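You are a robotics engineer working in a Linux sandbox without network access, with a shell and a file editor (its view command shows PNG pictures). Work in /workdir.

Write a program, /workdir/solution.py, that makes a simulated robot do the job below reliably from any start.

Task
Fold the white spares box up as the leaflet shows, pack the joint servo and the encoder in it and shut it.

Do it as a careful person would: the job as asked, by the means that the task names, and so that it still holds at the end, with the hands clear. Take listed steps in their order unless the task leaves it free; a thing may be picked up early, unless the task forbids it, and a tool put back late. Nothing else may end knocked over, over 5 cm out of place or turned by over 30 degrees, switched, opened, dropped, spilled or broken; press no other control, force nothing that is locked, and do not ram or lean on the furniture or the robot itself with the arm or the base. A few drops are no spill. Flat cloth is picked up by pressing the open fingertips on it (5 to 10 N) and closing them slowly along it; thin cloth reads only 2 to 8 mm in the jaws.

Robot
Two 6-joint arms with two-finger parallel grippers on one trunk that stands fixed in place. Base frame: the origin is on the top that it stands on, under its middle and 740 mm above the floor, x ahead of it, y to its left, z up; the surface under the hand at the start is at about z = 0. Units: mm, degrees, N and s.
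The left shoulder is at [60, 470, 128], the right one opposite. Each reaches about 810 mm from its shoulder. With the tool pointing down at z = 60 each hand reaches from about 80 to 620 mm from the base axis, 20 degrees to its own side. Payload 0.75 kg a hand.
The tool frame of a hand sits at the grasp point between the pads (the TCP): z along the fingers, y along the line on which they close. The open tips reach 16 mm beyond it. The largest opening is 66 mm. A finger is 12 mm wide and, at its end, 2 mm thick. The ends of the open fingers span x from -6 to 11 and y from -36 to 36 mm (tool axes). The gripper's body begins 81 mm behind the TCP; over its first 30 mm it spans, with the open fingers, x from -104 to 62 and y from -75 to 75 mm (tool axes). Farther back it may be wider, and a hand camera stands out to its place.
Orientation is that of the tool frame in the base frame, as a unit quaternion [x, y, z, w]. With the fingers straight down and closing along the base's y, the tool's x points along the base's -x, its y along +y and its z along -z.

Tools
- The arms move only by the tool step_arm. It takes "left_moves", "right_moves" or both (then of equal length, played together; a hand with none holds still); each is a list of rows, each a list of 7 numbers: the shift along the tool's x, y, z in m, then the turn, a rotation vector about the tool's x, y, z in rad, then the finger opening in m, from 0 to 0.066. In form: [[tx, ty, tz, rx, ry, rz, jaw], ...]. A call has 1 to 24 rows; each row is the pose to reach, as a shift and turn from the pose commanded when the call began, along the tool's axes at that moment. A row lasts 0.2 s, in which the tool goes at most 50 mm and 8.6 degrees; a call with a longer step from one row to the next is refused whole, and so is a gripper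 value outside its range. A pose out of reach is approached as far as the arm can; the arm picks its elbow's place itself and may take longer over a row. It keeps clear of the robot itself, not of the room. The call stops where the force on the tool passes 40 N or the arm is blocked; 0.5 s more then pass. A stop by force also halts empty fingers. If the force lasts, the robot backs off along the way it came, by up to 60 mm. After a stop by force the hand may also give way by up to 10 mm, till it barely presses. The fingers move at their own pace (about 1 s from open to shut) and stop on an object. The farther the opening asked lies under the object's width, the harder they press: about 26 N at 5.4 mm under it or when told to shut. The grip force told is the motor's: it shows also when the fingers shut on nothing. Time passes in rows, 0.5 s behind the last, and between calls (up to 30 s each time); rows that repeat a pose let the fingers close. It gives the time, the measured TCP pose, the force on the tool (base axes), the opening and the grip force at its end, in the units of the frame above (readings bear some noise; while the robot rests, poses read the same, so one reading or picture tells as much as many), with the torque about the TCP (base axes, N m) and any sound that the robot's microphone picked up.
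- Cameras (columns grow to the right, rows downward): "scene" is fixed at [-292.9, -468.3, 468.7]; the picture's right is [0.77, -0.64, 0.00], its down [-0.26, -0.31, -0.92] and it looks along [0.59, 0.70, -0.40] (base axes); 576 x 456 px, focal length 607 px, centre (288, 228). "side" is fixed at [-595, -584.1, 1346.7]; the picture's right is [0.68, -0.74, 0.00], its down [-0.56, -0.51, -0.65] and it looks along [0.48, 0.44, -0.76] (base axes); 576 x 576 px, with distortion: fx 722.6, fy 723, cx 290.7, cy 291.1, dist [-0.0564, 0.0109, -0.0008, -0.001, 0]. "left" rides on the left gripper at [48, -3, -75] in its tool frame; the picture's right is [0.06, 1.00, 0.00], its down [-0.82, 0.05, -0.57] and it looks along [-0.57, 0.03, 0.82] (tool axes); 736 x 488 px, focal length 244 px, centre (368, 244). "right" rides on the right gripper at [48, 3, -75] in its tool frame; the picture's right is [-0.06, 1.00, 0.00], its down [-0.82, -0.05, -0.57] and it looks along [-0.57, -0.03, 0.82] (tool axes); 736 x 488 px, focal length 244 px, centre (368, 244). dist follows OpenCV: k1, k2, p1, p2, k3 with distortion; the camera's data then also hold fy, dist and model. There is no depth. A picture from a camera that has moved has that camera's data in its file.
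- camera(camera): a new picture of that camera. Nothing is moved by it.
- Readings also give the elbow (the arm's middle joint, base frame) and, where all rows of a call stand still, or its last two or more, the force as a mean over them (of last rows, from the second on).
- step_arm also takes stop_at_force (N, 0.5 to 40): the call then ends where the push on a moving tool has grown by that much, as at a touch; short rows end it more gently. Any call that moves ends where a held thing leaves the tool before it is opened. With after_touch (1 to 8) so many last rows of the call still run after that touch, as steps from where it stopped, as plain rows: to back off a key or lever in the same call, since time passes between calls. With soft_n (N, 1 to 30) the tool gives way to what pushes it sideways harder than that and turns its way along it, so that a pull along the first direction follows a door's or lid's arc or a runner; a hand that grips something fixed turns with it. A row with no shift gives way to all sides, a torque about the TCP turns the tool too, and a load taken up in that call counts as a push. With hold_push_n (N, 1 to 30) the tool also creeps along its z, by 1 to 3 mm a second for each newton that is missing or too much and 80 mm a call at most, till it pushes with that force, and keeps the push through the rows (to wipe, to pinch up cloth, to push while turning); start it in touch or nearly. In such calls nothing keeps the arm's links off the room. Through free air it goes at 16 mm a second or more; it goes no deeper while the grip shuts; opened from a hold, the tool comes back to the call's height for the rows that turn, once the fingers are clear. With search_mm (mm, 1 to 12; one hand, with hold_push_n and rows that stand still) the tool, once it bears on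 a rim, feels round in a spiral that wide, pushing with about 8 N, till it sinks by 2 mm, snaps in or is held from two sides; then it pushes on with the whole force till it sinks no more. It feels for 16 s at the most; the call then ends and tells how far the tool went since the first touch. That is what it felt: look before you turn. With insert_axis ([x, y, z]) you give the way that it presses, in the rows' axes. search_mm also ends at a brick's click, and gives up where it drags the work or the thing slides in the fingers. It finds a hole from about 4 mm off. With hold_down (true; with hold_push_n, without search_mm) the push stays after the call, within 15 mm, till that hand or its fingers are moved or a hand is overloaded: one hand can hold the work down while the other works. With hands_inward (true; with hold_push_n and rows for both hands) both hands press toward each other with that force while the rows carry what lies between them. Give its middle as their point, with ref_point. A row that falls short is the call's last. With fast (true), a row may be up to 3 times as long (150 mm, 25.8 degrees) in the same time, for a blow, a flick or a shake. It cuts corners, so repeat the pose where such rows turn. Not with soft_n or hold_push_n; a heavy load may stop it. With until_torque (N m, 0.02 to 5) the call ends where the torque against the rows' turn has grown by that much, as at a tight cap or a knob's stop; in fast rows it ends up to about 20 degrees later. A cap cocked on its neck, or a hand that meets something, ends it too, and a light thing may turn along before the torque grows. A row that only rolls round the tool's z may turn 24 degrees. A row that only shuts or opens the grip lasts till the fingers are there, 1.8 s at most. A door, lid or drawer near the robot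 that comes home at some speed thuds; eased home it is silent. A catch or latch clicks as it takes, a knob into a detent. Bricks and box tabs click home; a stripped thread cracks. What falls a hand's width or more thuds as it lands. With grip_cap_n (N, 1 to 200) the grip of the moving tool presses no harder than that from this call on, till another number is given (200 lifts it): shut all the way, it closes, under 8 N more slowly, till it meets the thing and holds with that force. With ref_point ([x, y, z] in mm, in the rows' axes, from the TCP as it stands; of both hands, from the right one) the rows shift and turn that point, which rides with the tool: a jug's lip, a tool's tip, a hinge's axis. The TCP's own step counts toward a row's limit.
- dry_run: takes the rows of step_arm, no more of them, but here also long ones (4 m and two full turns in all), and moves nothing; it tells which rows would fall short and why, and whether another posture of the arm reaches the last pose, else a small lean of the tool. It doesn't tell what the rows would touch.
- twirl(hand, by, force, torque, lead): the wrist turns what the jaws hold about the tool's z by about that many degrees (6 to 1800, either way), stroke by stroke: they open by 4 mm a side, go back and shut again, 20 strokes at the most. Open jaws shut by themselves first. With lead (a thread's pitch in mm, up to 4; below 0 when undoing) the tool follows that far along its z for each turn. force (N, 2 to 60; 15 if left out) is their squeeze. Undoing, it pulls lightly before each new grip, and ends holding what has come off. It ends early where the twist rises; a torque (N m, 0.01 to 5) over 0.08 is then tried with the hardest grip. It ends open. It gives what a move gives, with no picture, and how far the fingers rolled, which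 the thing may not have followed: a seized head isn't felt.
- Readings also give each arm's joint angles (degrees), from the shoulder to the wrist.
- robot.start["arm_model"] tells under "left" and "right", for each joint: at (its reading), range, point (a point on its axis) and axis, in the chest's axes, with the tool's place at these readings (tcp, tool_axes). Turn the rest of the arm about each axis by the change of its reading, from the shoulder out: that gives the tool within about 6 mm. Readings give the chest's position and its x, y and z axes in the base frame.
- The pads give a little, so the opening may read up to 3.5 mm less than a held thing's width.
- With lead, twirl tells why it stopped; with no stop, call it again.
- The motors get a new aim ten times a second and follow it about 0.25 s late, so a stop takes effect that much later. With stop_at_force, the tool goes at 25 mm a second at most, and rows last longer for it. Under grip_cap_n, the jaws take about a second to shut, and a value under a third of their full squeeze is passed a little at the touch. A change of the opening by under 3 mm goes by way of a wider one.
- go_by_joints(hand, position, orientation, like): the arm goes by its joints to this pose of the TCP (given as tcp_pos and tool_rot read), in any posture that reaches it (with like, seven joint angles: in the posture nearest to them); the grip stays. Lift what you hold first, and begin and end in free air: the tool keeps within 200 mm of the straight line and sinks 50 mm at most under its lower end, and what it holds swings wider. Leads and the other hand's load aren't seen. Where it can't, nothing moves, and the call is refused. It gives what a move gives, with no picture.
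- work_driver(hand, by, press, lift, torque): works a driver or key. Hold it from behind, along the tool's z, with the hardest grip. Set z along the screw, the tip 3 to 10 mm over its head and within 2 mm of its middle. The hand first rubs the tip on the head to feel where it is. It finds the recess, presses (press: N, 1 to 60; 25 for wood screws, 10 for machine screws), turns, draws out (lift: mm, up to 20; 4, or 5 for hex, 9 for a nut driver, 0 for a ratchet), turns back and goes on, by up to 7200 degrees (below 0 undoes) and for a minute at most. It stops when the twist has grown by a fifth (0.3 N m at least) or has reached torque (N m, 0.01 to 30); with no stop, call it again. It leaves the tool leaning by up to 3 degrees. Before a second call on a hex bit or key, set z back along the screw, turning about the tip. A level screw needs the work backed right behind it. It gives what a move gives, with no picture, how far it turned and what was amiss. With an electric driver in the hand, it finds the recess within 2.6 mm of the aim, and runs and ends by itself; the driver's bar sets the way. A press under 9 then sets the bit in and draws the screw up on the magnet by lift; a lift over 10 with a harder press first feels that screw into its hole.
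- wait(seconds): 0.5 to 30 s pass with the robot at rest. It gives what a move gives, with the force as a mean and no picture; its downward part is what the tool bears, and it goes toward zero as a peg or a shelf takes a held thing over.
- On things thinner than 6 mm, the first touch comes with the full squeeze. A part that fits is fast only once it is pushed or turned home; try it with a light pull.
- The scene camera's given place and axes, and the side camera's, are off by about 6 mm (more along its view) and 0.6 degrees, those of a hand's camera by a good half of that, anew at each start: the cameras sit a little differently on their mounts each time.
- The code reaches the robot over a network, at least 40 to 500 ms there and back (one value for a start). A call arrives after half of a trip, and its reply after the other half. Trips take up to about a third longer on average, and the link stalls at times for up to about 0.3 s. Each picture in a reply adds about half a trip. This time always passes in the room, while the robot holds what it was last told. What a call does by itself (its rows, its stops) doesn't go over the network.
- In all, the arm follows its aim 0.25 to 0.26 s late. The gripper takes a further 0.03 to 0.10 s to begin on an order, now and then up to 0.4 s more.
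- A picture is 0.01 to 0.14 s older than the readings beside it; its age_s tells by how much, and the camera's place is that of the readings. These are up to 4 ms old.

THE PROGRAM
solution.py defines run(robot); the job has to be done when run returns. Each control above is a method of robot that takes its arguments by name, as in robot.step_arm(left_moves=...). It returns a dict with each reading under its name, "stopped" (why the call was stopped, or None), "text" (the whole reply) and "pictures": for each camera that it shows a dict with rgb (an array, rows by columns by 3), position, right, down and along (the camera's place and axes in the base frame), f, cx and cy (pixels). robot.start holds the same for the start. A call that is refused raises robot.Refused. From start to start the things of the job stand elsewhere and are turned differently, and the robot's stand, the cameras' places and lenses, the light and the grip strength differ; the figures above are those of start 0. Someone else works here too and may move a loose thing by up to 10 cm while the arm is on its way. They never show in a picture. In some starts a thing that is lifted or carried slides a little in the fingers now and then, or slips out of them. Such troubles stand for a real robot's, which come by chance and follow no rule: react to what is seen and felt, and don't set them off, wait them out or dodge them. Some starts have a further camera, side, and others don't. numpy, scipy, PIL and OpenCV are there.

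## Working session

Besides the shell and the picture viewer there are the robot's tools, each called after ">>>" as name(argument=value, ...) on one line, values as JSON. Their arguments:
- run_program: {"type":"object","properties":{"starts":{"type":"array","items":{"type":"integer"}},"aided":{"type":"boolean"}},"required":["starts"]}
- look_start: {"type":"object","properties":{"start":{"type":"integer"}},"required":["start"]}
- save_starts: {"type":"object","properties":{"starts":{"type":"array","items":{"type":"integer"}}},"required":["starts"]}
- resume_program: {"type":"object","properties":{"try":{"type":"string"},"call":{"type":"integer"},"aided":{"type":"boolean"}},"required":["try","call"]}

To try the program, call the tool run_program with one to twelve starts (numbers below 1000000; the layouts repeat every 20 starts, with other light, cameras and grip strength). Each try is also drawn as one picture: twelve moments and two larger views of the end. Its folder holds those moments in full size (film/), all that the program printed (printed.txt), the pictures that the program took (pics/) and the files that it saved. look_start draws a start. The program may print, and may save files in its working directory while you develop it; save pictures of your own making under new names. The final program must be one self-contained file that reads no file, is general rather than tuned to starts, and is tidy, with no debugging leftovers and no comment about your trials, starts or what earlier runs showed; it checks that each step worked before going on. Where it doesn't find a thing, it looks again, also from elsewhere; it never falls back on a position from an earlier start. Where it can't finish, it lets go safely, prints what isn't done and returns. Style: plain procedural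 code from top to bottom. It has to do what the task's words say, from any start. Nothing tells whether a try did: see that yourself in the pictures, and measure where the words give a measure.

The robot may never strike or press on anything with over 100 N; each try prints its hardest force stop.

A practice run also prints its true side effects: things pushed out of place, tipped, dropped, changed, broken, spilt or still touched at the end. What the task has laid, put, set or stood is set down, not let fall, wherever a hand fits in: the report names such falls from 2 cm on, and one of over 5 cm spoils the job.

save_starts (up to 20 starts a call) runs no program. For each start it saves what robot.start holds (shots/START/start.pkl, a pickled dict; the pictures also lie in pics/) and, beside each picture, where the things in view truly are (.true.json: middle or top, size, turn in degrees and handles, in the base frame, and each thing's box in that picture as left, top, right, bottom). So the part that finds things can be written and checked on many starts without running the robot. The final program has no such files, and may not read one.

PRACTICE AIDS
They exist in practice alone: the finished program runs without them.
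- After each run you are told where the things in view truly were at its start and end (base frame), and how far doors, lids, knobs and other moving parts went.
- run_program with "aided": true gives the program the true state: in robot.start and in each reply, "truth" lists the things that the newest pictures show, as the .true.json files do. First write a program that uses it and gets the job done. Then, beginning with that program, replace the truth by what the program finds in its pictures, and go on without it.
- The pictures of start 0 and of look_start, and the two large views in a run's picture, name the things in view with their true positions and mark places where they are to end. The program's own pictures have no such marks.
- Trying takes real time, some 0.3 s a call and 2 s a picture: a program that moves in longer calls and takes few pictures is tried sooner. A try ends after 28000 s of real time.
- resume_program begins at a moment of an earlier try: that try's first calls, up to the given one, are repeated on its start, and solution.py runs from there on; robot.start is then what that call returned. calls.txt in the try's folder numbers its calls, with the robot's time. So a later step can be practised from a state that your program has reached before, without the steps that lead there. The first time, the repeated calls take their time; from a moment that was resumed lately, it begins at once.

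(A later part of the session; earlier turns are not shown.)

```bash
cd /workdir; cat dev/motion.py
```

```text
import re

import cv2
import numpy as np
from scipy.spatial.transform import Rotation as Rot

# ---------------------------------------------------------------- the arms

HANDS = ("left", "right")
X, Y, Z = np.eye(3)
DOWN = np.diag([-1.0, 1.0, -1.0])
# In the tool's frame: the middle between the fingertips, and the outermost corners of the gripper and its cameras.
TIP = np.array([3.0, 0.0, 16.0])
HULL = np.array([(x, y * s, z) for s in (-1, 1) for x, y, z in
                 ((22, 75, -81), (-22, 75, -81), (64, 20, -72), (-118, 23, -92), (-118, 23, -145), (-70, 23, -92))])
# The six joints that move, of the seven that are read, and their stiffness in N m a radian.
USED = [0, 1, 3, 4, 5, 6]
STIFFNESS = np.array([150.0, 190.0, 290.0, 70.0, 50.0, 10.0])

arms = {}
box = {}
state = {}


class Trouble(Exception):
    """A move or a look did not go as planned."""


def turn(axis, degrees):
    return cv2.Rodrigues(np.radians(degrees) * np.asarray(axis, float))[0]


def from_vector(v):
    return cv2.Rodrigues(np.asarray(v, float))[0]


def to_vector(R):
    return Rot.from_matrix(R).as_rotvec()


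def forward(hand, q):
    """The tool's place and turn at these joint angles, and the joints' axes and points."""
    arm = arms[hand]
    R, t, axes, points = np.eye(3), np.zeros(3), [], []
    for axis, point, angle in zip(arm["axes"], arm["points"], q - arm["at"]):
        axes.append(R @ axis)
        points.append(R @ point + t)
        Q = turn(axis, angle)
        t, R = t + R @ (point - Q @ point), R @ Q
    return R @ arm["tcp"] + t, R @ arm["tool"], np.array(axes), np.array(points)


def inverse(hand, p, R, q):
    """The joint angles, sought from q, that bring the tool to a place and turn."""
    q = np.array(q, float)
    for _ in range(40):
        here, Q, axes, points = forward(hand, q)
        miss = np.r_[p - here, 200 * to_vector(R @ Q.T)]
        if np.linalg.norm(miss) < 0.01:
            break
        J = np.c_[np.cross(axes, here - points), 200 * axes].T
        step = np.degrees(np.linalg.solve(J.T @ J + 9 * np.eye(6), J.T @ miss))
        q += step * min(1.0, 20 / abs(step).max())
        q[2] = max(q[2], 4)
    return q


def note(reply):
    """Keeps the readings of a reply."""
    for hand in HANDS:
        arm = arms[hand]
        p, R = np.array(reply[hand + "_tcp_pos"]), Rot.from_quat(reply[hand + "_tool_rot"]).as_matrix()
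        arm["read"] = p, R
        arm["q"] = inverse(hand, p, R, np.array(reply[hand + "_joint angles"])[USED])
        arm["width"] = reply[hand + "_grip_width"]
        arm["force"] = np.array(reply[hand + "_wrist_force"])  # dev
    state["clicked"] = state.get("clicked") or "click" in str(reply.get("heard"))
    return reply


def set_up_arms(start):
    chest, chest_axes = np.array(start["chest position"]), np.array(start["chest axes"])
    for hand in HANDS:
        m = start["arm_model"][hand]
        axes = np.array(m["axis"])[USED] @ chest_axes
        arms[hand] = dict(
            at=np.array(m["at"])[USED], limits=np.array(m["range"])[USED],
            axes=axes / np.linalg.norm(axes, axis=1)[:, None],
            points=np.array(m["point"])[USED] @ chest_axes + chest,
            tcp=np.array(m["tcp"]) @ chest_axes + chest,
            tool=Rot.from_matrix((np.array(m["tool_axes"]) @ chest_axes).T).as_matrix(),
            offset=np.zeros(6), mount=np.zeros(6), contrast=0.22, jaw=66.0, push=np.zeros(3))
    note(start)
    for arm in arms.values():
        arm["sent"] = arm["read"]


def tip_pose(hand, q=None):
    """Where the fingertips truly are at these joint readings, or at the present ones."""
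    p, R = forward(hand, (arms[hand]["q"] if q is None else q) + arms[hand]["offset"])[:2]
    return p + R @ TIP, R


def anchor(robot):
    """Rows count from the commanded pose, which no reading tells. This sets it to a known one."""
    for hand in HANDS:
        arm = arms[hand]
        q = arm["aim"] if "aim" in arm else arm["q"]
        p, R = arm["read"]
        try:
            note(robot.go_by_joints(hand=hand, position=p.tolist(), orientation=Rot.from_matrix(R).as_quat().tolist()))
        except robot.Refused as refusal:
            print(f"the {hand} hand stays as it is:", refusal)
        else:
            arm["sent"] = p, R
        arm["aim"] = inverse(hand, p, R, q)
    state["adrift"] = False


def level(hand):
    """After a stop the commanded height is a guess. This corrects it by where the hand has come to rest."""
    arm = arms[hand]
    if state["adrift"]:
        p, R = arm["sent"]
        arm["sent"] = p + (arm["read"][0] - forward(hand, arm["aim"])[0]) * Z, R


def posture(yaw=0, x=0, y=0):
    """Fingers down, turned by yaw about the vertical, the wrist leaning toward +x and +y by so many degrees."""
    return from_vector(np.radians([-y, x, 0.0])) @ turn(Z, yaw) @ DOWN


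def at(x, y, z, R, jaw=0, speed=100, offset=0, push=(0, 0, 0)):
    """A waypoint in the box's frame, for the point between the fingertips that lies offset along the closing line."""
    tip = np.array([x, y, z], float) - offset * R[:, 1]
    return box["p"] + box["R"] @ tip, box["R"] @ R, jaw, speed, box["R"] @ push


def solve(hand, tip, R, near, slack=0.5):
    """The joint readings that put the fingertips there, give or take some mm and degrees, or None if the arm can't."""
    arm = arms[hand]
    free = inverse(hand, tip - R @ TIP, R, near + arm["offset"]) - arm["offset"]
    q = np.clip(free, arm["limits"][:, 0] + 1.5, arm["limits"][:, 1] - 1.5)
    return q if max(abs(q - free).max(), np.linalg.norm(tip_pose(hand, q)[0] - tip)) < slack else None


def joints_for(hand, waypoint):
    """The joint angles for a waypoint, with the wrist's roll nearest to its middle."""
    tip, R = waypoint[:2]
    q = inverse(hand, tip - R @ TIP, R, arms[hand]["aim"])
    return np.r_[q[:5], (q[5] + 180) % 360 - 180]


def has_room(hand, waypoint, ahead=355):
    """Whether the hand gets there, clear of the robot's stand and base and of a leaflet that may lean back from x = ahead."""
    (tip, R), q = waypoint[:2], joints_for(hand, waypoint)
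    corners = tip + (HULL - TIP) @ R.T
    from_stand = corners[:, :2] + np.outer(np.maximum(corners[:, 2] - 80, 0), [0.26, 0])
    return (solve(hand, tip, R, q) is not None and q[2] > 20 and abs(q[5]) < 155
            and (corners @ [1, 0, -0.51]).max() < ahead and np.linalg.norm(from_stand, axis=1).min() > 58
            and np.linalg.norm(tip[:2]) > 80 and np.linalg.norm((tip - arms[hand]["points"][0])[:2]) > 175)


def within_reach(hand, path):
    """The first part of a path, as far as the arm's joints can follow it."""
    q = arms[hand]["aim"]
    for k, (tip, R, *_) in enumerate(path):
        q = solve(hand, tip, R, q)
        if q is None:
            return path[:k]
    return path


def command(hand, q, trend, push):
    """The pose to ask for so that soft joints with friction get to q and the fingertips push with that force."""
    p, R, axes, points = forward(hand, q)
    wrist = p - 200 * R[:, 2]
    weights = [(1, 0.8, (points[1] + points[2]) / 2), (2, 0.7, (points[2] + wrist) / 2), (5, 0.9, p - R @ [10, 0, 110])]
    load = sum((np.arange(6) <= joint) * mass * (np.cross(place - points, -9.81e-3 * Z) * axes).sum(1)
               for joint, mass, place in weights)
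    sag = load * [0, 0.187, 0.1, 0.6, 0.4, 0]
    stiction = np.array([0.17, 0.43 + 0.11 * abs(load[1]), 0.52, 0.14, 0.21, 0.15])
    torque = (np.cross(p + R @ TIP - points, push) * axes).sum(1) / 1000
    return forward(hand, q - sag + stiction * trend * (1 - 0.025 * np.linalg.norm(push)) + np.degrees(torque / STIFFNESS))[:2]


def rotation_between(hand, start, goal):
    """Splits a turn into a swing of the fingers' direction and a twist about it that keeps the wrist within its range."""
    R0, R = start[1], goal[1]
    normal = np.cross(R0[:, 2], R[:, 2])
    swing = normal * np.arctan2(np.linalg.norm(normal), R0[:, 2] @ R[:, 2]) / (np.linalg.norm(normal) + 1e-12)
    twist = np.degrees(to_vector((from_vector(swing) @ R0).T @ R)[2])
    if abs(twist) > 90:
        sense = np.sign(arms[hand]["axes"][5] @ arms[hand]["tool"][:, 2])
        roll = sense * (joints_for(hand, goal)[5] - joints_for(hand, start)[5])
        twist += 360 * round((roll - twist) / 360)
    return swing, twist


def row_poses(paths):
    """Cuts paths of waypoints (tip, turn, jaw, speed, push), played together, into poses a row apart."""
    poses = {hand: [] for hand in paths}
    last = {hand: tip_pose(hand, arms[hand]["aim"]) + (arms[hand]["push"],) for hand in paths}
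    for leg in range(max(len(path) for path in paths.values())):
        goals = {hand: path[min(leg, len(path) - 1)] for hand, path in paths.items()}
        turns, count = {}, 1
        for hand, (p, R, jaw, speed, push) in goals.items():
            p0, R0, push0 = last[hand]
            swing, twist = turns[hand] = rotation_between(hand, last[hand], goals[hand])
            count = max(count, np.linalg.norm(p - p0) / (0.2 * speed), np.linalg.norm(push - push0) / 5,
                        np.hypot(np.degrees(np.linalg.norm(swing)), twist) / 7)
        count = int(np.ceil(count - 0.01))
        for hand, (p, R, jaw, _, push) in goals.items():
            (p0, R0, push0), (swing, twist) = last[hand], turns[hand]
            for s in np.arange(1, count + 1) / count:
                between = from_vector(s * swing) @ R0 @ turn(Z, s * twist)
                poses[hand].append((p0 + s * (p - p0), between, jaw, push0 + s * (push - push0), 25 if s < 1 else 0.5))
            last[hand] = p, R, push
    return poses


def one_row_toward(pose, last):
    """As much of the way from the last pose to this one as a row may go."""
    shift, swing = pose[0] - last[0], to_vector(pose[1] @ last[1].T)
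    share = 1 / max(1, np.linalg.norm(shift) / 48, np.degrees(np.linalg.norm(swing)) / 8.2)
    return last[0] + share * shift, from_vector(share * swing) @ last[1]


def glide(robot, **paths):
    """Leads one hand or both along their paths. A hand without one keeps its place and its push."""
    options = {k: paths.pop(k) for k in list(paths) if k not in HANDS}
    plans = {}
    for hand, poses in row_poses(paths).items():
        q, trend, plans[hand] = arms[hand]["aim"], np.zeros(6), []
        for tip, R, jaw, push, slack in poses + poses[-1:]:
            before, q = q, solve(hand, tip, R, q, slack)
            if q is None:
                raise Trouble(f"the {hand} hand can't reach {tip.round()}")
            trend = np.clip(trend + (q - before) / 0.15, -1, 1)
            plans[hand].append(dict(sent=command(hand, q, trend, push), aim=q, jaw=jaw, push=push))
        plans[hand].append(dict(plans[hand][-1], sent=command(hand, q, 0, push)))
    done, total = 0, len(plans[hand])
    while done < total:
        calls = np.ceil((total - done) / 24)
        count = int(np.ceil((total - done) / calls))
        before = {hand: dict(arms[hand]) for hand in HANDS}
        rows, sent = {hand + "_moves": [] for hand in plans}, {}
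        for hand, plan in plans.items():
            p0, R0 = sent[hand] = arms[hand]["sent"]
            for row in plan[done:done + count]:
                p, R = sent[hand] = one_row_toward(row["sent"], sent[hand])
                rows[hand + "_moves"].append(np.r_[(p - p0) @ R0 / 1000, to_vector(R0.T @ R), row["jaw"] / 1000].tolist())
        try:
            reply = note(robot.step_arm(**rows, **options))
        except robot.Refused as refusal:
            raise Trouble(refusal)
        hitch = " ".join(str(value) for key, value in reply.items() if (key == "stopped" or "out of reach" in key) and value)
        if not hitch:
            for hand, plan in plans.items():
                arms[hand].update(plan[done + count - 1], sent=sent[hand])
            done += count
            continue
        # A stop makes both arms take the place where they were as their command.
        # If the stop only tells that something has left the fingers, the path goes on; its caller checks the grip.
        robot.log_line('   hitch ' + hitch[:200])  # dev
        state["adrift"] = True
        slip = re.match(r"stopped in row (\d+).*held thing left", hitch)
        row = max(0, int(slip[1]) - 3) if slip else 0
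        for hand in HANDS:
            if slip and hand in plans and row:
                place = forward(hand, plans[hand][done + row - 1]["aim"])[:2]
            else:
                place = (arms[hand] if hand in plans and not slip else before[hand])["read"]
            plans.setdefault(hand, [{key: before[hand][key] for key in ("sent", "aim", "jaw", "push")}] * total)
            arms[hand].update(sent=place, aim=arms[hand]["q"], push=np.zeros(3))
        if not slip:
            raise Trouble(hitch)
        done += row + 1
    robot.mark()  # dev


def move(robot, hand, *path, **options):
    glide(robot, **{hand: path}, **options)


def pause(robot, seconds):
    note(robot.wait(seconds=seconds))
```

```bash
cd /workdir; sed -n 1,420p dev/task.py
```

```text
from itertools import product
from seeing import *

# ---------------------------------------------------------------- both hands

# Where the box is folded, and the height of its walls.
WORK_X, WORK_Y = 207.0, 40.0
WALL = 48.9


def spoke(degrees):
    return np.array([np.cos(np.radians(degrees)), np.sin(np.radians(degrees))])


def other(hand):
    return HANDS[1 - HANDS.index(hand)]


def back_off(robot):
    """Both hands set down what they carry, let go and draw back from wherever they are."""
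    def attempt(hand, places, jaw, speed, **options):
        path = within_reach(hand, [(p, tip_pose(hand)[1], jaw, speed, np.zeros(3)) for p in places])
        try:
            if path:
                move(robot, hand, *path, **options)
        except Trouble as trouble:
            print("drawing back:", trouble)

    for hand in HANDS:
        if arms[hand]["jaw"] == 0 and arms[hand]["width"] > 15:
            attempt(hand, [tip_pose(hand)[0] * [1, 1, 0] + 7 * Z], 0, 25, stop_at_force=12)
        tip, R = tip_pose(hand)
        if tip[2] < 230:
            jaw = min(66, arms[hand]["width"] + 14)
            attempt(hand, [tip] * 3, jaw, 80)
            attempt(hand, [tip - 50 * R[:, 2], (tip - 60 * R[:, 2]) * [1, 1, 0] + 240 * Z], jaw, 80)


# ---------------------------------------------------------------- the two parts

def short_of(place):
    """Where the right hand has room to turn on its way to a place."""
    return np.array([np.clip(place[0], 110, 310), min(place[1], 20), 130])


def grasp_for(part):
    """The place and turn of the fingertips that take a part most handily and clear of other things, and their pitch."""
    grip = part["p"] - 2 * (part["name"] == "servo") * turn(Z, part["yaw"])[:, 1] + (box["p"][2] + 6) * Z
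    ring = np.array([[*(27 * spoke(a)), 20] for a in range(0, 360, 10)])
    things = np.vstack([outline(box["p"], box["yaw"])] + [items[name]["p"] + ring for name in items if name != part["name"]])
    slants = (0, 25, -25, 50, -50) if part["name"] == "encoder" else (0, 90)
    options = []
    for slant, side, pitch in product(slants, (90, -90), (0, -20, 17, -35)):
        yaw = (part["yaw"] + side + slant + 180) % 360 - 180
        R = posture(yaw) @ turn(Y, pitch)
        x, y, z = ((things - grip) @ R).T
        crowding = np.min([10 - 0.3 * z - abs(x), 38 - 0.36 * z - abs(y), -z], 0).max(initial=0)
        options.append((abs(yaw) / 180 + abs(pitch) / 15 + (pitch > 0) + abs(slant) / 25 + crowding / 2, R, pitch))
    for _, R, pitch in sorted(options, key=lambda option: option[0]):
        if all(has_room("right", (p, R), max(355, grip[0] + 30)) for p in (grip, grip + 70 * Z, short_of(grip))):
            return grip, R, pitch
    raise Trouble(f"the hand has no room to take the {part['name']}")


def go_above(robot, grip, R):
    tip, turned = tip_pose("right")
    if np.linalg.norm((grip - tip)[:2]) > 30 or np.degrees(np.linalg.norm(to_vector(R @ turned.T))) > 30:
        move(robot, "right", (short_of(grip), R, 66, 150, np.zeros(3)))
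    move(robot, "right", (grip + 70 * Z, R, 66, 120, np.zeros(3)))


def hover_over(robot, name):
    """Brings the open hand above a part, and goes after it till a picture from there shows it where the hand expects it."""
    for _ in range(5):
        expected = items[name]
        go_above(robot, *grasp_for(expected)[:2])
        seen = [part for part in spot_part([photograph(robot, "right")], name, expected["patterns"])
                if np.linalg.norm(part["p"] - expected["p"]) < 130]
        if not seen:
            tip, R = tip_pose("right")
            move(robot, "right", (short_of(tip), R, 66, 150, np.zeros(3)))
            find_parts(robot, [name])
            continue
        items[name] = seen[0]
        robot.spotted(seen[0])  # dev
        if np.linalg.norm(seen[0]["p"] - expected["p"]) < 10:
            return
    raise Trouble(f"the {name} doesn't stay where it was seen")


def carry(robot, name, way, place, R_place):
    """Picks up the part under the hand, carries it by some places, turning it after the first, and sets it down."""
    grip, R, pitch = grasp_for(items[name])
    R_place = R_place @ turn(Y, pitch)
    place = place + 6 * Z
    none = np.zeros(3)

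    def holds():
        robot.say('holds', 'right')  # dev
        if not 15 < arms["right"]["width"] < 58:
            raise Trouble(f"the {name} isn't in the fingers")

    go_above(robot, grip, R)
    items[name]["seen"] = False
    move(robot, "right", (grip + 40 * Z, R, 66, 80, none), (grip, R, 66, 40, none))
    if tip_pose("right")[0][2] > grip[2] + 7:
        raise Trouble(f"the fingers don't get down beside the {name}")
    move(robot, "right", *[(grip, R, 0, 40, none)] * 5, grip_cap_n=200)
    holds()
    legs = [[(grip + 30 * Z, R, 0, 60, none)],
            [(p + 6 * Z, R_place if k else R, 0, 90, none) for k, p in enumerate(way[:2])],
            [(p + 6 * Z, R_place, 0, 90, none) for p in way[2:]]]
    for leg in filter(None, legs):
        try:
            move(robot, "right", *leg)
        finally:
            items[name]["p"] = tip_pose("right")[0] * [1, 1, 0]
        holds()
    move(robot, "right", (place + 12 * Z, R_place, 0, 70, none), (place, R_place, 0, 25, none), (place, R_place, 0, 25, -2 * Z))
    robot.say('set down', 'right')  # dev
    jaw = min(66, arms["right"]["width"] + 16)
    move(robot, "right", *[(place, R_place, jaw, 25, none)] * 4,
         (place + 25 * Z, R_place, jaw, 50, none), (place + 110 * Z, R_place, jaw, 150, none))


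def work_place():
    """Where the box is to stand: clear of the leads while the front strip lies flat, then where the lid is handiest."""
    return np.array([WORK_X, WORK_Y if state.get("latched") else state["clear y"], box["p"][2]])


def way_to_work_place():
    count = int(2 + abs(box["yaw"]) / 8 + np.linalg.norm(box["p"] - work_place()) / 60)
    return [(box["p"] + s * (work_place() - box["p"]), (1 - s) * box["yaw"]) for s in np.linspace(0, 1, count)]


def in_the_way(p):
    """Whether a part at this place would be near the blank or on it, anywhere on its way to the work place."""
    return any(np.linalg.norm((outline(place, yaw) - p)[:, :2], axis=1).min() < 62
               or (abs((p - place) @ turn(Z, yaw) - [0, 100, 0])[:2] < [80, 190]).all() for place, yaw in way_to_work_place())


def make_room(robot):
    """Picks a work place clear of the leads, and sets the parts aside where they lie in the way of the blank."""
    for _ in range(9):
        coloured, taken = map_table(find_parts(robot, PARTS))
        if "clear y" not in state:
            needs = [y + (215 if abs(x - WORK_X) < 95 else 160) for x, y, _ in coloured if abs(x - WORK_X) < 140]
            state["clear y"] = min(sorted(needs + [WORK_Y] * 5)[-5], 110)
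            robot.log_line(f"clear y {state['clear y']}")  # dev
        blocking = [name for name in PARTS if in_the_way(items[name]["p"])]
        if not blocking:
            return
        name = min(blocking, key=lambda name: items[name]["p"][1])
        spots = [np.array([x, y, box["p"][2]]) for x, y in product(range(20, 300, 20), range(-300, -130, 20))]
        spots = [p for p in sorted(spots, key=lambda p: np.linalg.norm(p - [130, -200, 0]))
                 if (np.linalg.norm(taken - p, axis=1) < 55).sum() < 10 and has_room("right", (p, posture()))
                 and all(np.linalg.norm(p - items[n]["p"]) > 85 for n in PARTS if n != name)]
        spot = next((p for p in spots if not any(in_the_way(p + margin) for margin in (10 * X, 10 * Y))), None)
        if spot is None:
            raise Trouble(f"there is no free place to set the {name} aside")
        try:
            hover_over(robot, name)
            carry(robot, name, [(3 * items[name]["p"] + spot) / 4 + 30 * Z, spot + 30 * Z], spot, posture())
        except Trouble as trouble:
            print(f"setting the {name} aside:", trouble)
            back_off(robot)
    raise Trouble("the parts could not be set aside")


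def is_packed(name):
    """Whether a part was last seen in the box: the servo to one side of it, the encoder beside the servo."""
    x, y, _ = abs(in_box(items[name]["p"]))
    apart = np.linalg.norm(items["servo"]["p"] - items["encoder"]["p"]) > 39
    return items[name]["seen"] and max(x, y) < 48 and (x > 22 if name == "servo" else apart)


def pack(robot):
    """Puts the next part into the box."""
    name = next(name for name in PARTS if not is_packed(name))
    move(robot, "left", parked("left"))
    hover_over(robot, name)
    if is_packed(name):
        return
    x = 31 if name == "servo" else -32 * np.sign(in_box(items["servo"]["p"])[0])
    start, place, front = items[name]["p"], *(box["p"] + box["R"] @ p for p in ([x, 0, CARD], [x, -140, 0]))
    if (abs(in_box(start)) < 75).all():
        way = [start + 33 * Z, place + 30 * Z]
    else:
        way = [np.array([start[0], min(start[1], front[1]), front[2] + 30]), front + 30 * Z, front + 62 * Z, place + 59 * Z]
    carry(robot, name, way, place, box["R"] @ posture())


# ---------------------------------------------------------------- the blank

def slide_blank(robot, berth):
    """Both hands press on the blank, if they can no nearer to their arms' bases than berth, and slide it to the work place."""
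    way = way_to_work_place()
    ends = way[0], way[-1]
    leans = {hand: posture(0, 0, 25 * SIDE[hand]) for hand in HANDS}

    def pressing(hand, spot, pose, z=CARD + 1, speed=50, push=(0, 0, 0)):
        R = turn(Z, pose[1])
        return pose[0] + R @ [*spot, z], R @ leans[hand], 0, speed, np.array(push, float)

    def from_base(hand, spot):
        return min(np.linalg.norm((pressing(hand, spot, pose)[0] - arms[hand]["points"][0])[:2]) for pose in ends)

    def worth(a, b):
        cramped = max(0, berth - from_base("left", a)) + max(0, berth - from_base("right", b))
        return min(a[1] - b[1], 260) - 0.5 * (abs(a[0]) + abs(b[0])) - 0.1 * abs(a[1] + b[1] - 80) - 3 * cramped

    strip = range(-170, 261, 20) if angle("front wall") < 5 else range(-20, 261, 20)
    across = (0, 25, -25, 50, -50) if angle("left side") + angle("right side") < 10 else (0,)
    spots = {hand: [spot for spot in product(across, strip) if from_base(hand, spot) > 225
                    and all(has_room(hand, pressing(hand, spot, pose), max(355, box["p"][0] + 120)) for pose in ends)]
             for hand in HANDS}
    pairs = [(worth(a, b), a, b) for a, b in product(spots["left"], spots["right"]) if a[1] - b[1] >= 130]
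    if not pairs:
        raise Trouble("the hands can't reach the blank to slide it")
    spot = dict(zip(HANDS, max(pairs)[1:]))
    robot.log_line(f'spots {spot}')  # dev
    down, up = ((90, 200), (14, 110), (CARD + 1, 30), (CARD + 1, 50, -8 * Z)), ((CARD + 1, 30), (14, 50), (90, 150))
    glide(robot, **{hand: [pressing(hand, spot[hand], way[0], *stage) for stage in down] for hand in HANDS})
    pull = {}
    for hand in HANDS:
        shift = pressing(hand, spot[hand], way[-1])[0] - pressing(hand, spot[hand], way[0])[0]
        pull[hand] = 3 * shift / max(np.linalg.norm(shift), 5) - 8 * Z
    glide(robot, **{hand: [pressing(hand, spot[hand], pose, push=pull[hand]) for pose in way] for hand in HANDS})
    set_box(*way[-1])
    robot.say('dragged', *HANDS)  # dev
    glide(robot, **{hand: [pressing(hand, spot[hand], way[-1], *stage) for stage in up] for hand in HANDS})


def bring_to_work_place(robot, slack):
    """Slides the blank till it is seen within slack of the work place. Once its lid is up, it stays where it is."""
    berth = 245
    for _ in range(5):
        if angle("back wall") > 20:
            return
        if any(in_the_way(part["p"]) for part in items.values()):
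            make_room(robot)
            look(robot)
        if np.linalg.norm(box["p"] - work_place()) < slack and abs(box["yaw"]) < slack / 2.5:
            return
        try:
            slide_blank(robot, berth)
        except Trouble as trouble:
            print("sliding the blank:", trouble)
            back_off(robot)
            berth += 20
        look(robot)


# ---------------------------------------------------------------- the folds

def hold_down(robot, hand, x, y, lean, jaw=60, yaw=90, pull=(0, 0)):
    """One hand presses the card to the table. Gives its way back up."""
    R = posture(-yaw * SIDE[hand], 0, lean * SIDE[hand])
    z = 4 if jaw == 0 else 6
    move(robot, hand, at(x, y, 100, R, jaw, 200), at(x, y, 16, R, jaw, 110), at(x, y, z, R, jaw, 30),
         at(x, y, z, R, jaw, 30, push=(*pull, -18.5)))
    return [at(x, y, z, R, jaw, 30), at(x, y, 16, R, jaw, 60), at(x, y, 100, R, jaw, 150)]


def crease_pose(hand, crease, outward, jaw, lean):
    """Poses, measured from a crease, of the pad that works the panel beyond it."""
    u = np.array([*outward, 0.0])
    flip = SIDE[hand] * u[0] + u[1]
    upright = np.c_[np.cross(flip * u, -Z), flip * u, -Z]

    def pose(out, z, push=(0, 0), speed=50, away=0):
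        R = turn(X, -away * SIDE[hand]) @ turn(np.cross(u, Z), lean) @ upright
        return at(*(crease + out * u[:2]), z, R, jaw, speed, flip * jaw / 2, push[0] * u + push[1] * Z)
    return pose


def lift_edge(robot, hand, crease, outward, width, top):
    """Presses a pad against the edge of a flat panel and lifts it till the crease gives."""
    pose = crease_pose(hand, crease, outward, 66, -5)
    move(robot, hand, pose(width + 7, 14, speed=120), pose(width + 7, 0, speed=30), pose(width + 7, 0, (0, -8)))
    move(robot, hand, pose(width, 0, (-12, -4), 15))
    for a in (15, 30, top):
        move(robot, hand, pose(*(width * spoke(a)), -11 * spoke(a) + 4 * spoke(a + 90), 20))
    robot.say('lifted', hand)  # dev
    move(robot, hand, pose(*(width * spoke(top - 11))), pose(57, 30))


def fold_side(robot, name):
    """The right hand pins the floor. The left lifts a side by its edge, then pushes it far over and holds it there."""
    s = 1 if name == "right side" else -1
    y = 0 if s > 0 else 55
    crease, outward = np.array([76.5 * s, y]), (s, 0)
    wide, pose = crease_pose("left", crease, outward, 66, -5), crease_pose("left", crease, outward, 30, -10)

    def under(a, jaw, lean):
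        place, push = (WALL - 4) * spoke(a) - [0, 6], -6 * spoke(a) + 4 * spoke(a + 90)
        return crease_pose("left", crease, outward, jaw, lean)(*place, push, 20)

    def behind(a, force):
        place = 0.8 * WALL * spoke(a) + CARD / 2 * (spoke(a - 90) + [0, 1])
        return pose(*place, force * spoke(a + 90), away=28 * min(1, (a - 45) / 50))

    move(robot, "left", at(90 * s, y + 120, 170, posture(-90, 0, 25), 66, 200))
    release = hold_down(robot, "right", -26 * s, y, 42, 0, pull=(5 * s, 0))
    move(robot, "left", wide(57, 100, speed=200, away=20), wide(57, 60, speed=200))
    if angle(name) < 10:
        lift_edge(robot, "left", crease, outward, WALL, 45)
    if angle(name) < 45:
        move(robot, "left", wide(WALL + 7, 14), wide(WALL + 7, 1, speed=30), wide(WALL - 4, 1, (-5, 0), 20))
        move(robot, "left", under(20, 56, -6), under(35, 42, -8), under(50, 30, -10))
        robot.say('raised', 'left')  # dev
    else:
        move(robot, "left", wide(45, 40), pose(42, 30))
    move(robot, "left", pose(0.42 * WALL, 0.7 * WALL, (-5, 0), away=10), *[behind(a, 5) for a in (90, 110, 130)])
    move(robot, "left", behind(150, 12))
    move(robot, "left", behind(160, 15))
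    robot.say('pushed', 'left', 'right')  # dev
    pause(robot, 6)
    move(robot, "left", *[behind(a, 0) for a in (130, 100, 75)],
         pose(0.5 * WALL, 80, speed=120, away=25), pose(0.5 * WALL, 170, speed=200, away=35))
    move(robot, "right", *release)


def fold_ears(robot, end):
    """One hand pins the card while the other grips each ear of one end and rolls it far over its crease."""
    hand = "left" if end == "back" else "right"
    sy = SIDE[hand]
    release = hold_down(robot, other(hand), 0, -55 if end == "back" else 114, 34 if end == "back" else 30)
    move(robot, hand, at(0, 130 * sy, 120, posture(-90 * sy, 0, 15 * sy), 40, 200))
    for sx, side in ((1, "right"), (-1, "left")):
        def pose(ear, jaw, rise=0, speed=60, wall=91):
            swing = turn(Y, sx * (90 - wall)) @ turn(Z, sx * sy * ear)
            place = [76.5 * sx, 78.2 * sy - 1.5, CARD / 2] + swing @ [0, 40 * sy, 27 + rise]
            return at(*place, swing @ posture(-90 * sy), jaw, speed)

        rest, wall = angle(f"{side} {end} ear"), angle(f"{side} side")
        if rest < GOALS[f"{side} {end} ear"][0]:
            move(robot, hand, pose(rest, 40, 60, 200, wall), pose(rest, 40, 0, 100, wall))
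            move(robot, hand, *[pose(rest, 0, wall=wall)] * 4, grip_cap_n=200)
            if not 0.8 < arms[hand]["width"] < 4.5:
                raise Trouble(f"the {side} {end} ear isn't between the fingers")
            move(robot, hand, *within_reach(hand, [pose(a, 0) for a in [*np.linspace(rest, 141, 14)[1:], 146, 151, 155]]))
            robot.say('rolled', hand)  # dev
            pause(robot, 4 if end == "front" else 1)
            move(robot, hand, *[pose(a, 0) for a in (134, 113, 92)], pose(92, 24), pose(92, 24), pose(92, 24, 60, 100))
    move(robot, hand, at(0, 130 * sy, 120, posture(-90 * sy, 0, 15 * sy), 40, 200))
    move(robot, other(hand), *release)


def pad(y, z, lean, jaw, speed=30, push=(0, 0), wall=90):
    """A waypoint for the inner of two fingertips astride the front wall, with the wall upright or at another angle."""
    hinge, Q = np.array([0, -83.1, CARD / 2]), turn(X, 90 - wall)
    return at(*(hinge + Q @ ([35, y, z] - hinge)), Q @ posture(0, 0, -lean), jaw, speed, jaw / 2, (0, *push))


def raise_front_strip(robot):
    """Breaks the inner wall's crease, then sweeps the whole strip upright."""
    pose = crease_pose("right", np.array([-8, -83.1]), (0, -1), 30, -10)
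    move(robot, "right", pose(110, 90, speed=200))
    if angle("inner wall") < 10:
        lift_edge(robot, "right", np.array([-8, -135.6]), (0, -1), 50.3, 52)
    move(robot, "right", pose(110, 2), pose(100, 2, (-5, 0), 20))
    move(robot, "right", *[pose(out, z, (-3, 1)) for out, z in ((92, 20), (78, 42), (58, 60), (38, 72), (18, 78), (0, 80))])
    robot.say('curled', 'right')  # dev
    move(robot, "right", pose(18, 78), pose(70, 66), pose(90, 110, speed=100))


def roll_front_strip(robot):
    """The outer fingertip keeps the front wall upright while the inner one goes round its top and down inside."""
    rolling = [(-75, 64, 50, 16, (8, -6)), (-69, 59, 40, 22, (7, -8)), (-66.5, 52, 30, 22, (4, -9)), (-66, 43, 20, 22, (0, -7)),
               (-60, 27, 8, 27, (-1, -5)), (-58, 14, 0, 27, (-1, -4)), (-58, 7, 0, 27, (-1, -2))]
    if angle("wall top") < 30:
        move(robot, "right", pad(-175, 90, 30, 16, 120), pad(-165, 50, 50, 16, 100))
        move(robot, "right", *[pad(y, z, 50, 16, 40) for y, z in ((-122, 50), (-100, 60), (-85, 64))])
    else:
        # A strip that is curled already is taken from above.
        wall = np.clip(angle("front wall"), 45, 90)
        move(robot, "right", pad(-70, 125, 10, 40, 150, wall=wall), pad(-58, 75, 20, 40, 100, wall=wall),
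             pad(-54, 55, 20, 40, wall=wall))
        move(robot, "right", *[pad(-54 + 6 * s, 55 + 4 * s, 20 + 10 * s, 40, 40, wall=wall + s * (90 - wall))
                               for s in np.linspace(0, 1, 5)])
        robot.say('hooked', 'right')  # dev
        rolling = [(-66, 58, 30, 22, (4, -3))] + rolling[2:]
    for y, z, lean, jaw, push in rolling:
        move(robot, "right", pad(y, z, lean, jaw, 20, push))
        robot.say(f'roll {z}', 'right')  # dev


def press_tabs_home(robot, z):
    """Pinches the two walls together at a height and presses on their top. Tells whether the pinch closed."""
    def on_top(z, force=0):
        return at(35, -77, z, posture(-30), 0, 30, 0, (0, 0, -force))

    move(robot, "right", pad(-58, z, 0, 27, 100), pad(-66, z, 0, 20, 20))
    move(robot, "right", *[pad(-79.6, z, 0, 0, push=(0, 2))] * 4, grip_cap_n=200)
    robot.say('pinched', 'right')  # dev
    level("right")
    if arms["right"]["width"] >= 9.8:
        move(robot, "right", *[pad(-58, z, 0, 27)] * 3)
        return False
    # The pads pull down as they let go, so that the tabs catch in their slots before the inner wall springs back.
    move(robot, "right", pad(-79.6, 5, 0, 0, push=(0, -12)))
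    move(robot, "right", *[pad(-72.6, 5, 0, 14, push=(0, -12))] * 3, *[pad(-62, 7, 0, 27)] * 2)
    robot.say('let go', 'right')  # dev
    move(robot, "right", pad(-66, 64, 0, 27, 100), on_top(64))
    level("right")
    move(robot, "right", on_top(64), on_top(53))
    for force in (10, 18, 24):
        move(robot, "right", on_top(53, force))
        robot.say(f'press {force}', 'right')  # dev
    move(robot, "right", on_top(53), on_top(66), pad(-66, 66, 0, 27), pad(-66, 64, 0, 27))
    return True


def fold_front_wall(robot):
    """The left hand pins the floor. The right raises the front strip, rolls it over the ears and clicks its tabs home."""
    release = hold_down(robot, "left", -17, 10, 30, 0, 0, (0, -5))
    if angle("front wall") < 20:
        raise_front_strip(robot)
    roll_front_strip(robot)
```

```bash
cd /workdir; sed -n 420,660p dev/task.py
```

```text
    roll_front_strip(robot)
    state["clicked"] = False
    for z in (6.5, 5, 8, 5):
        pressed = press_tabs_home(robot, z)
        if pressed and state["clicked"]:
            break
    # Tabs that are home already don't click again; then two goes that ended with a press have to do.
    state["latched"] = state["clicked"] or pressed and state.get("pressed")
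    state["pressed"] = pressed
    move(robot, "right", pad(-60, 70, 0, 30, 100), pad(-100, 130, 0, 30, 100))
    move(robot, "left", *release)


def crease_back_wall(robot):
    """One hand pins the back wall while the other tips the tray up, so that this crease gives rather than the lid's."""
    hinge = np.array([0, 80.1, CARD / 2])

    def tipped(a, y, z=30, push=(0, 0), speed=50):
        Q = turn(X, -a)
        return at(*(hinge + Q @ ([0, y, z] - hinge)), posture(0, 0, -30), 0, speed, 0, Q @ [0, *push])

    release = hold_down(robot, "left", 0, 116, 35, pull=(0, -3))
    move(robot, "right", tipped(0, -110, 80, speed=150), tipped(0, -95, speed=100), tipped(0, -87, speed=25),
         tipped(0, -87, push=(7, 0)))
    move(robot, "right", *[tipped(a, -87, push=(7, 1)) for a in range(2, 45, 6)])
    robot.say('tipped', 'right')  # dev
    pause(robot, 2)
    move(robot, "right", *[tipped(a, -87, push=(4, 0)) for a in (36, 28, 20)], tipped(20, -105), tipped(20, -125, 70, speed=120))
    move(robot, "left", *release)


def raise_back_wall(robot):
    """The right hand pins the floor while a slanted finger of the left scoops up the lid and swings it past upright."""
    R = turn(X, -35) @ turn(Y, 25) @ DOWN

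    def ramp(a, out=0, speed=70):
        return at(*([10, 80.1 + out, 0] + np.r_[0, 241.4 * spoke(a)] + 22 * R[:, 2]), R, 40, speed, 20)

    release = hold_down(robot, "right", 0, -22, 22)
    rest = max(6, angle("back wall") + 0.8 * angle("lid") - 5)
    move(robot, "left", ramp(rest + 40, 40, 200), ramp(rest + 18, 45, 200), ramp(rest + 9, 32), ramp(rest, 26), ramp(rest, 0, 40))
    move(robot, "left", *[ramp(a) for a in np.linspace(rest, 100, 12)[1:]])
    robot.say('raised', 'left')  # dev
    pause(robot, 4)
    move(robot, "left", *[ramp(a, 0, 120) for a in (85, 70, 55, 42)], ramp(50, 60), ramp(68, 60, 150))
    move(robot, "right", *release)


def astride(name, angles, x, y, slant, flip, jaw, back=0, speed=80):
    """A waypoint for fingers astride a panel, at a point of the flat blank, coming from the lid's end with a slant."""
    R, t = panel_frames(angles)[name]
    along = -np.array([*spoke(90 - slant), 0])
    tool = np.c_[np.cross(flip * Z, along), flip * Z, along]
    return at(*(R @ ([x, y, CARD / 2] - back * along) + t), R @ tool, jaw, speed)


def bend_on_lid(robot, name, grip, raised, there, back, wait):
    """The left hand lifts the lid by a wing or the flap and rolls that over its crease and back, by (back wall, fold) angles."""
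    x, y, slant, flip = grip

    def pose(wall, fold, jaw, back=0, slant=slant):
        return astride(name, {"back wall": wall, "lid": angle("lid"), name: fold}, x, y, slant, flip, jaw, back)

    def catching(wall, back):
        return pose(wall, angle(name), 66, back, 0)[:1] + pose(raised, angle(name), 66, 0, slant / 5)[1:3] + (120, np.zeros(3))

    rest = angle("back wall")
    move(robot, "left", catching(rest + 15, 85), catching(rest, 50), catching(rest, 0), catching((rest + raised) / 2, 0),
         pose(raised, angle(name), 66))
    move(robot, "left", *[pose(raised, angle(name), 0)] * 5, grip_cap_n=200)
    robot.say('grip', 'left')  # dev
    if not 0.8 < arms["left"]["width"] < 4.5:
        raise Trouble(f"the {name} isn't between the fingers")
    folds = np.linspace(angle(name), there[-1][1], 12)[1:]
    move(robot, "left", *[pose(np.interp(fold, *np.transpose(there)[::-1]), fold, 0) for fold in folds])
    robot.say('rolled', 'left')  # dev
    pause(robot, wait)
    move(robot, "left", *[pose(*step, 0) for step in back], *[pose(*back[-1], 30)] * 2, pose(*back[-1], 30, 80))


def fold_wings(robot):
    release = hold_down(robot, "right", 0, -22, 22)
    for s, name in ((1, "right lid wing"), (-1, "left lid wing")):
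        if angle(name) < GOALS[name][0]:
            bend_on_lid(robot, name, (100 * s, 248, 23 * s, -s), raised=68, there=((68, 25), (64, 100), (66, 162)),
                        back=((64, 140), (60, 118), (56, 95)), wait=4)
    move(robot, "right", *release)


def fold_flap(robot):
    release = hold_down(robot, "right", 0, -22, 22)
    bend_on_lid(robot, "lid flap", (0, 297, 15, -1), raised=60, there=((60, 0), (52, 25), (42, 55), (36, 85)),
                back=((38, 65), (40, 45)), wait=0.5)
    move(robot, "right", *release)


def shut_lid(robot):
    """The left hand swings the lid over and keeps it ajar. The right tucks the flap in and presses the lid down."""
    def front(y, z, lean=48, speed=60, push=(0, 0, 0)):
        return at(0, y, z, posture(0, 0, -lean), 0, speed, 0, push)

    def behind(wall, lid, along, lean, side=20, off=3.5, speed=70):
        R, t = panel_frames({"back wall": wall, "lid": lid})["lid"]
        return at(*(R @ [0, 128.8 + along, CARD / 2 - off] + t), turn(X, -lean) @ turn(Y, side) @ DOWN, 62, speed, -31)

    def corner(gape, push=(0, 0, 0), y=80.6, z=42, speed=40):
        return at(0, y, z, posture(0, 0, gape + 8), 58, speed, 29, push)

    def on_flap(gape, fold, push=0, off=2.5, along=24):
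        R, t = panel_frames({"back wall": 90, "lid": 90 - gape, "lid flap": fold})["lid flap"]
        return at(*(R @ [0, 281.7 + along, CARD / 2 - off] + t), posture(0, 0, -48), 0, 30, 0, (0, push, 0))

    # The right hand keeps the box from sliding while the left stands the back wall up and lowers the lid.
    wall = angle("back wall")
    move(robot, "right", front(-125, 100, 40, 200), front(-105, 34, speed=100), front(-87, 32, speed=40))
    move(robot, "left", behind(wall + 25, 0, 245, 30, speed=200), behind(wall + 13, 0, 245, 35, speed=150),
         behind(wall - 4, 0, 205, 40, off=25, speed=150), behind(wall + 3, 0, 135, 45, off=28))
    move(robot, "left", behind(60, 0, 130, 45), behind(80, 0, 105, 45, 10), behind(90, 8, 75, 42, 0), behind(90, 25, 62, 38, 0),
         behind(90, 42, 55, 34, 0, 2), behind(90, 52, 55, 31, 0, 2))
    robot.say('upright', 'left', 'right')  # dev
    move(robot, "left", corner(35, y=86, z=48), corner(22))
    robot.say('lowered', 'left', 'right')  # dev
    # A fingertip on the flap's face bends it in, and keeps it so till its edge is behind the front wall.
    move(robot, "right", front(-125, 40), front(-125, 120, speed=100), on_flap(22, 40, off=12)[:3] + (100, np.zeros(3)))
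    for fold, force in ((52, 1), (65, 2), (80, 3), (95, 4), (102, 4)):
        glide(robot, right=[on_flap(22, fold, force)], left=[corner(22, (0, -force / 2, 0))])
    robot.say('flap in', 'left', 'right')  # dev
    for gape, fold, along in ((17, 102, 24), (12, 100, 24), (9, 97, 16)):
        glide(robot, right=[on_flap(gape, fold, 4, along=along)], left=[corner(gape, (0, -1.5, -2))])
    robot.say('entered', 'left', 'right')  # dev
    # The lid has no stop, so it is pressed down to a height, not with a force.
    glide(robot, right=[front(-90, 70)], left=[corner(9, (0, 0, -2))])
    move(robot, "right", front(-80, 95, 35), front(-55, 85, 25), front(-55, 62, 25, 30))
    glide(robot, right=[front(-55, 54, 25, 20)], left=[corner(3)])
    robot.say('down', 'left', 'right')  # dev
    pause(robot, 5)
    move(robot, "left", corner(3, y=90, z=50), corner(10, y=100, z=130, speed=100))
    move(robot, "right", front(-55, 62, 25, 20), front(-80, 140, 25, 100))


# ---------------------------------------------------------------- the job

# The angles between which a panel has to rest by itself for the next fold to pass it.
GOALS = {"right side": (87, 104), "left side": (87, 104), "right back ear": (74, 110), "left back ear": (74, 110),
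         "right front ear": (85, 110), "left front ear": (85, 110), "right lid wing": (84, 115), "left lid wing": (84, 115)}


def between(goals):
    return all(low <= angle(name) <= high for name, (low, high) in goals.items())


def goals_of(word):
    return {name: goal for name, goal in GOALS.items() if word in name}


def look_at_all(robot, *outcomes):
    """Measures the box, the parts and the lid's gape."""
    views = look(robot, *outcomes)
    items.update({name: part for name in PARTS for part in spot_part(views, name)[:1]})
    state["gape"] = lid_gape(views) if angle("back wall") > 70 else 90
    robot.log_line(f"   gape {state['gape']} " + str([(n, in_box(items[n]["p"])[:2], items[n]["seen"]) for n in PARTS]))  # dev


def side_up(side):
    return {f"{side} side": 93, f"{side} front ear": -37, f"{side} back ear": -37}


def both(name, degrees):
    return {f"{side} {name}": degrees for side in HANDS}


# Each step: its words, its moves, how the folds may stand afterward, and the test that it is done.
STEPS = [
    ("fold the right side up", fold_side, ["right side"], [side_up("right")], lambda: between(goals_of("right side"))),
    ("fold the left side up", fold_side, ["left side"], [side_up("left")], lambda: between(goals_of("left side"))),
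    ("fold the back ears in", fold_ears, ["back"], [both("back ear", 85) | both("side", 91)],
     lambda: between(goals_of("back ear"))),
    ("fold the front ears in", fold_ears, ["front"], [both("front ear", 90)], lambda: between(goals_of("front ear"))),
    ("roll the front wall over", fold_front_wall, [],
     [TRAY] + [dict(zip(TRAY, folds)) for folds in ((37, 11, 44), (50, 54, 45), (25, 30, 35))],
     lambda: state.get("latched") and angle("front wall") > 80),
    ("crease the back wall", crease_back_wall, [], [{"floor": 0, "back wall": 15, "lid": 0}], lambda: angle("back wall") > 7),
    ("raise the back wall", raise_back_wall, [], [{"floor": 0, "back wall": 40, "lid": 5}], lambda: angle("back wall") > 30),
    ("fold the wings in", fold_wings, [], [both("lid wing", 88) | {"lid flap": -3}], lambda: between(goals_of("wing"))),
    ("fold the flap in", fold_flap, [], [{"lid flap": 43, "back wall": 37}], lambda: angle("lid flap") > 30),
    ("pack the servo", pack, [], [], lambda: is_packed("servo")),
    ("pack the encoder", pack, [], [], lambda: is_packed("servo") and is_packed("encoder")),
    ("shut the lid", shut_lid, [],
     [{"floor": 0, "back wall": 87.5, "lid": 92.5, "lid flap": 87}, {"back wall": 55, "lid": 50, "lid flap": 55}],
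     lambda: state["gape"] <= 5 and min(angle("lid flap"), angle("left lid wing"), angle("right lid wing")) > 40),
]


def work_through(robot, first=0, last=99):
    """Takes the steps in their order, each up to five times, till new pictures show it done."""
    for words, action, arguments, outcomes, done in STEPS[first:last]:
        for attempt in range(6):
            if done():
                break
            if attempt == 5:
                raise Trouble(f"could not {words}")
            if attempt:
                print(f"trying again to {words}")
            bring_to_work_place(robot, 14)
            robot.check(words)  # dev
            try:
                action(robot, *arguments)
            except Trouble as trouble:
                print(f"while trying to {words}:", trouble)
                robot.say(f'TROUBLE {trouble}', *HANDS)  # dev
                back_off(robot)
            look_at_all(robot, *outcomes)
        state["left to do"].remove(words)


def set_out(robot):
    """Finds the blank and the parts, clears the way and brings the blank to the work place."""
    anchor(robot)
    locate_blank(robot)
    calibrate_on_blank(robot)
    make_room(robot)
    look(robot)
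    bring_to_work_place(robot, 7)
    calibrate_on_blank(robot)
    look_at_all(robot)


def run(robot):
    set_up_arms(robot.start)
    items.clear()
    box.update(angles={}, loose=set())
    state.clear()
    state.update({"groups": [], "left to do": [step[0] for step in STEPS]})
    try:
        set_out(robot)
        work_through(robot)
    except (Trouble, robot.Refused) as trouble:
        back_off(robot)
        print(f"Gave up: {trouble}. Not done: {', '.join(state['left to do'])}.")
    else:
        print("The box is folded, packed and shut.")
```

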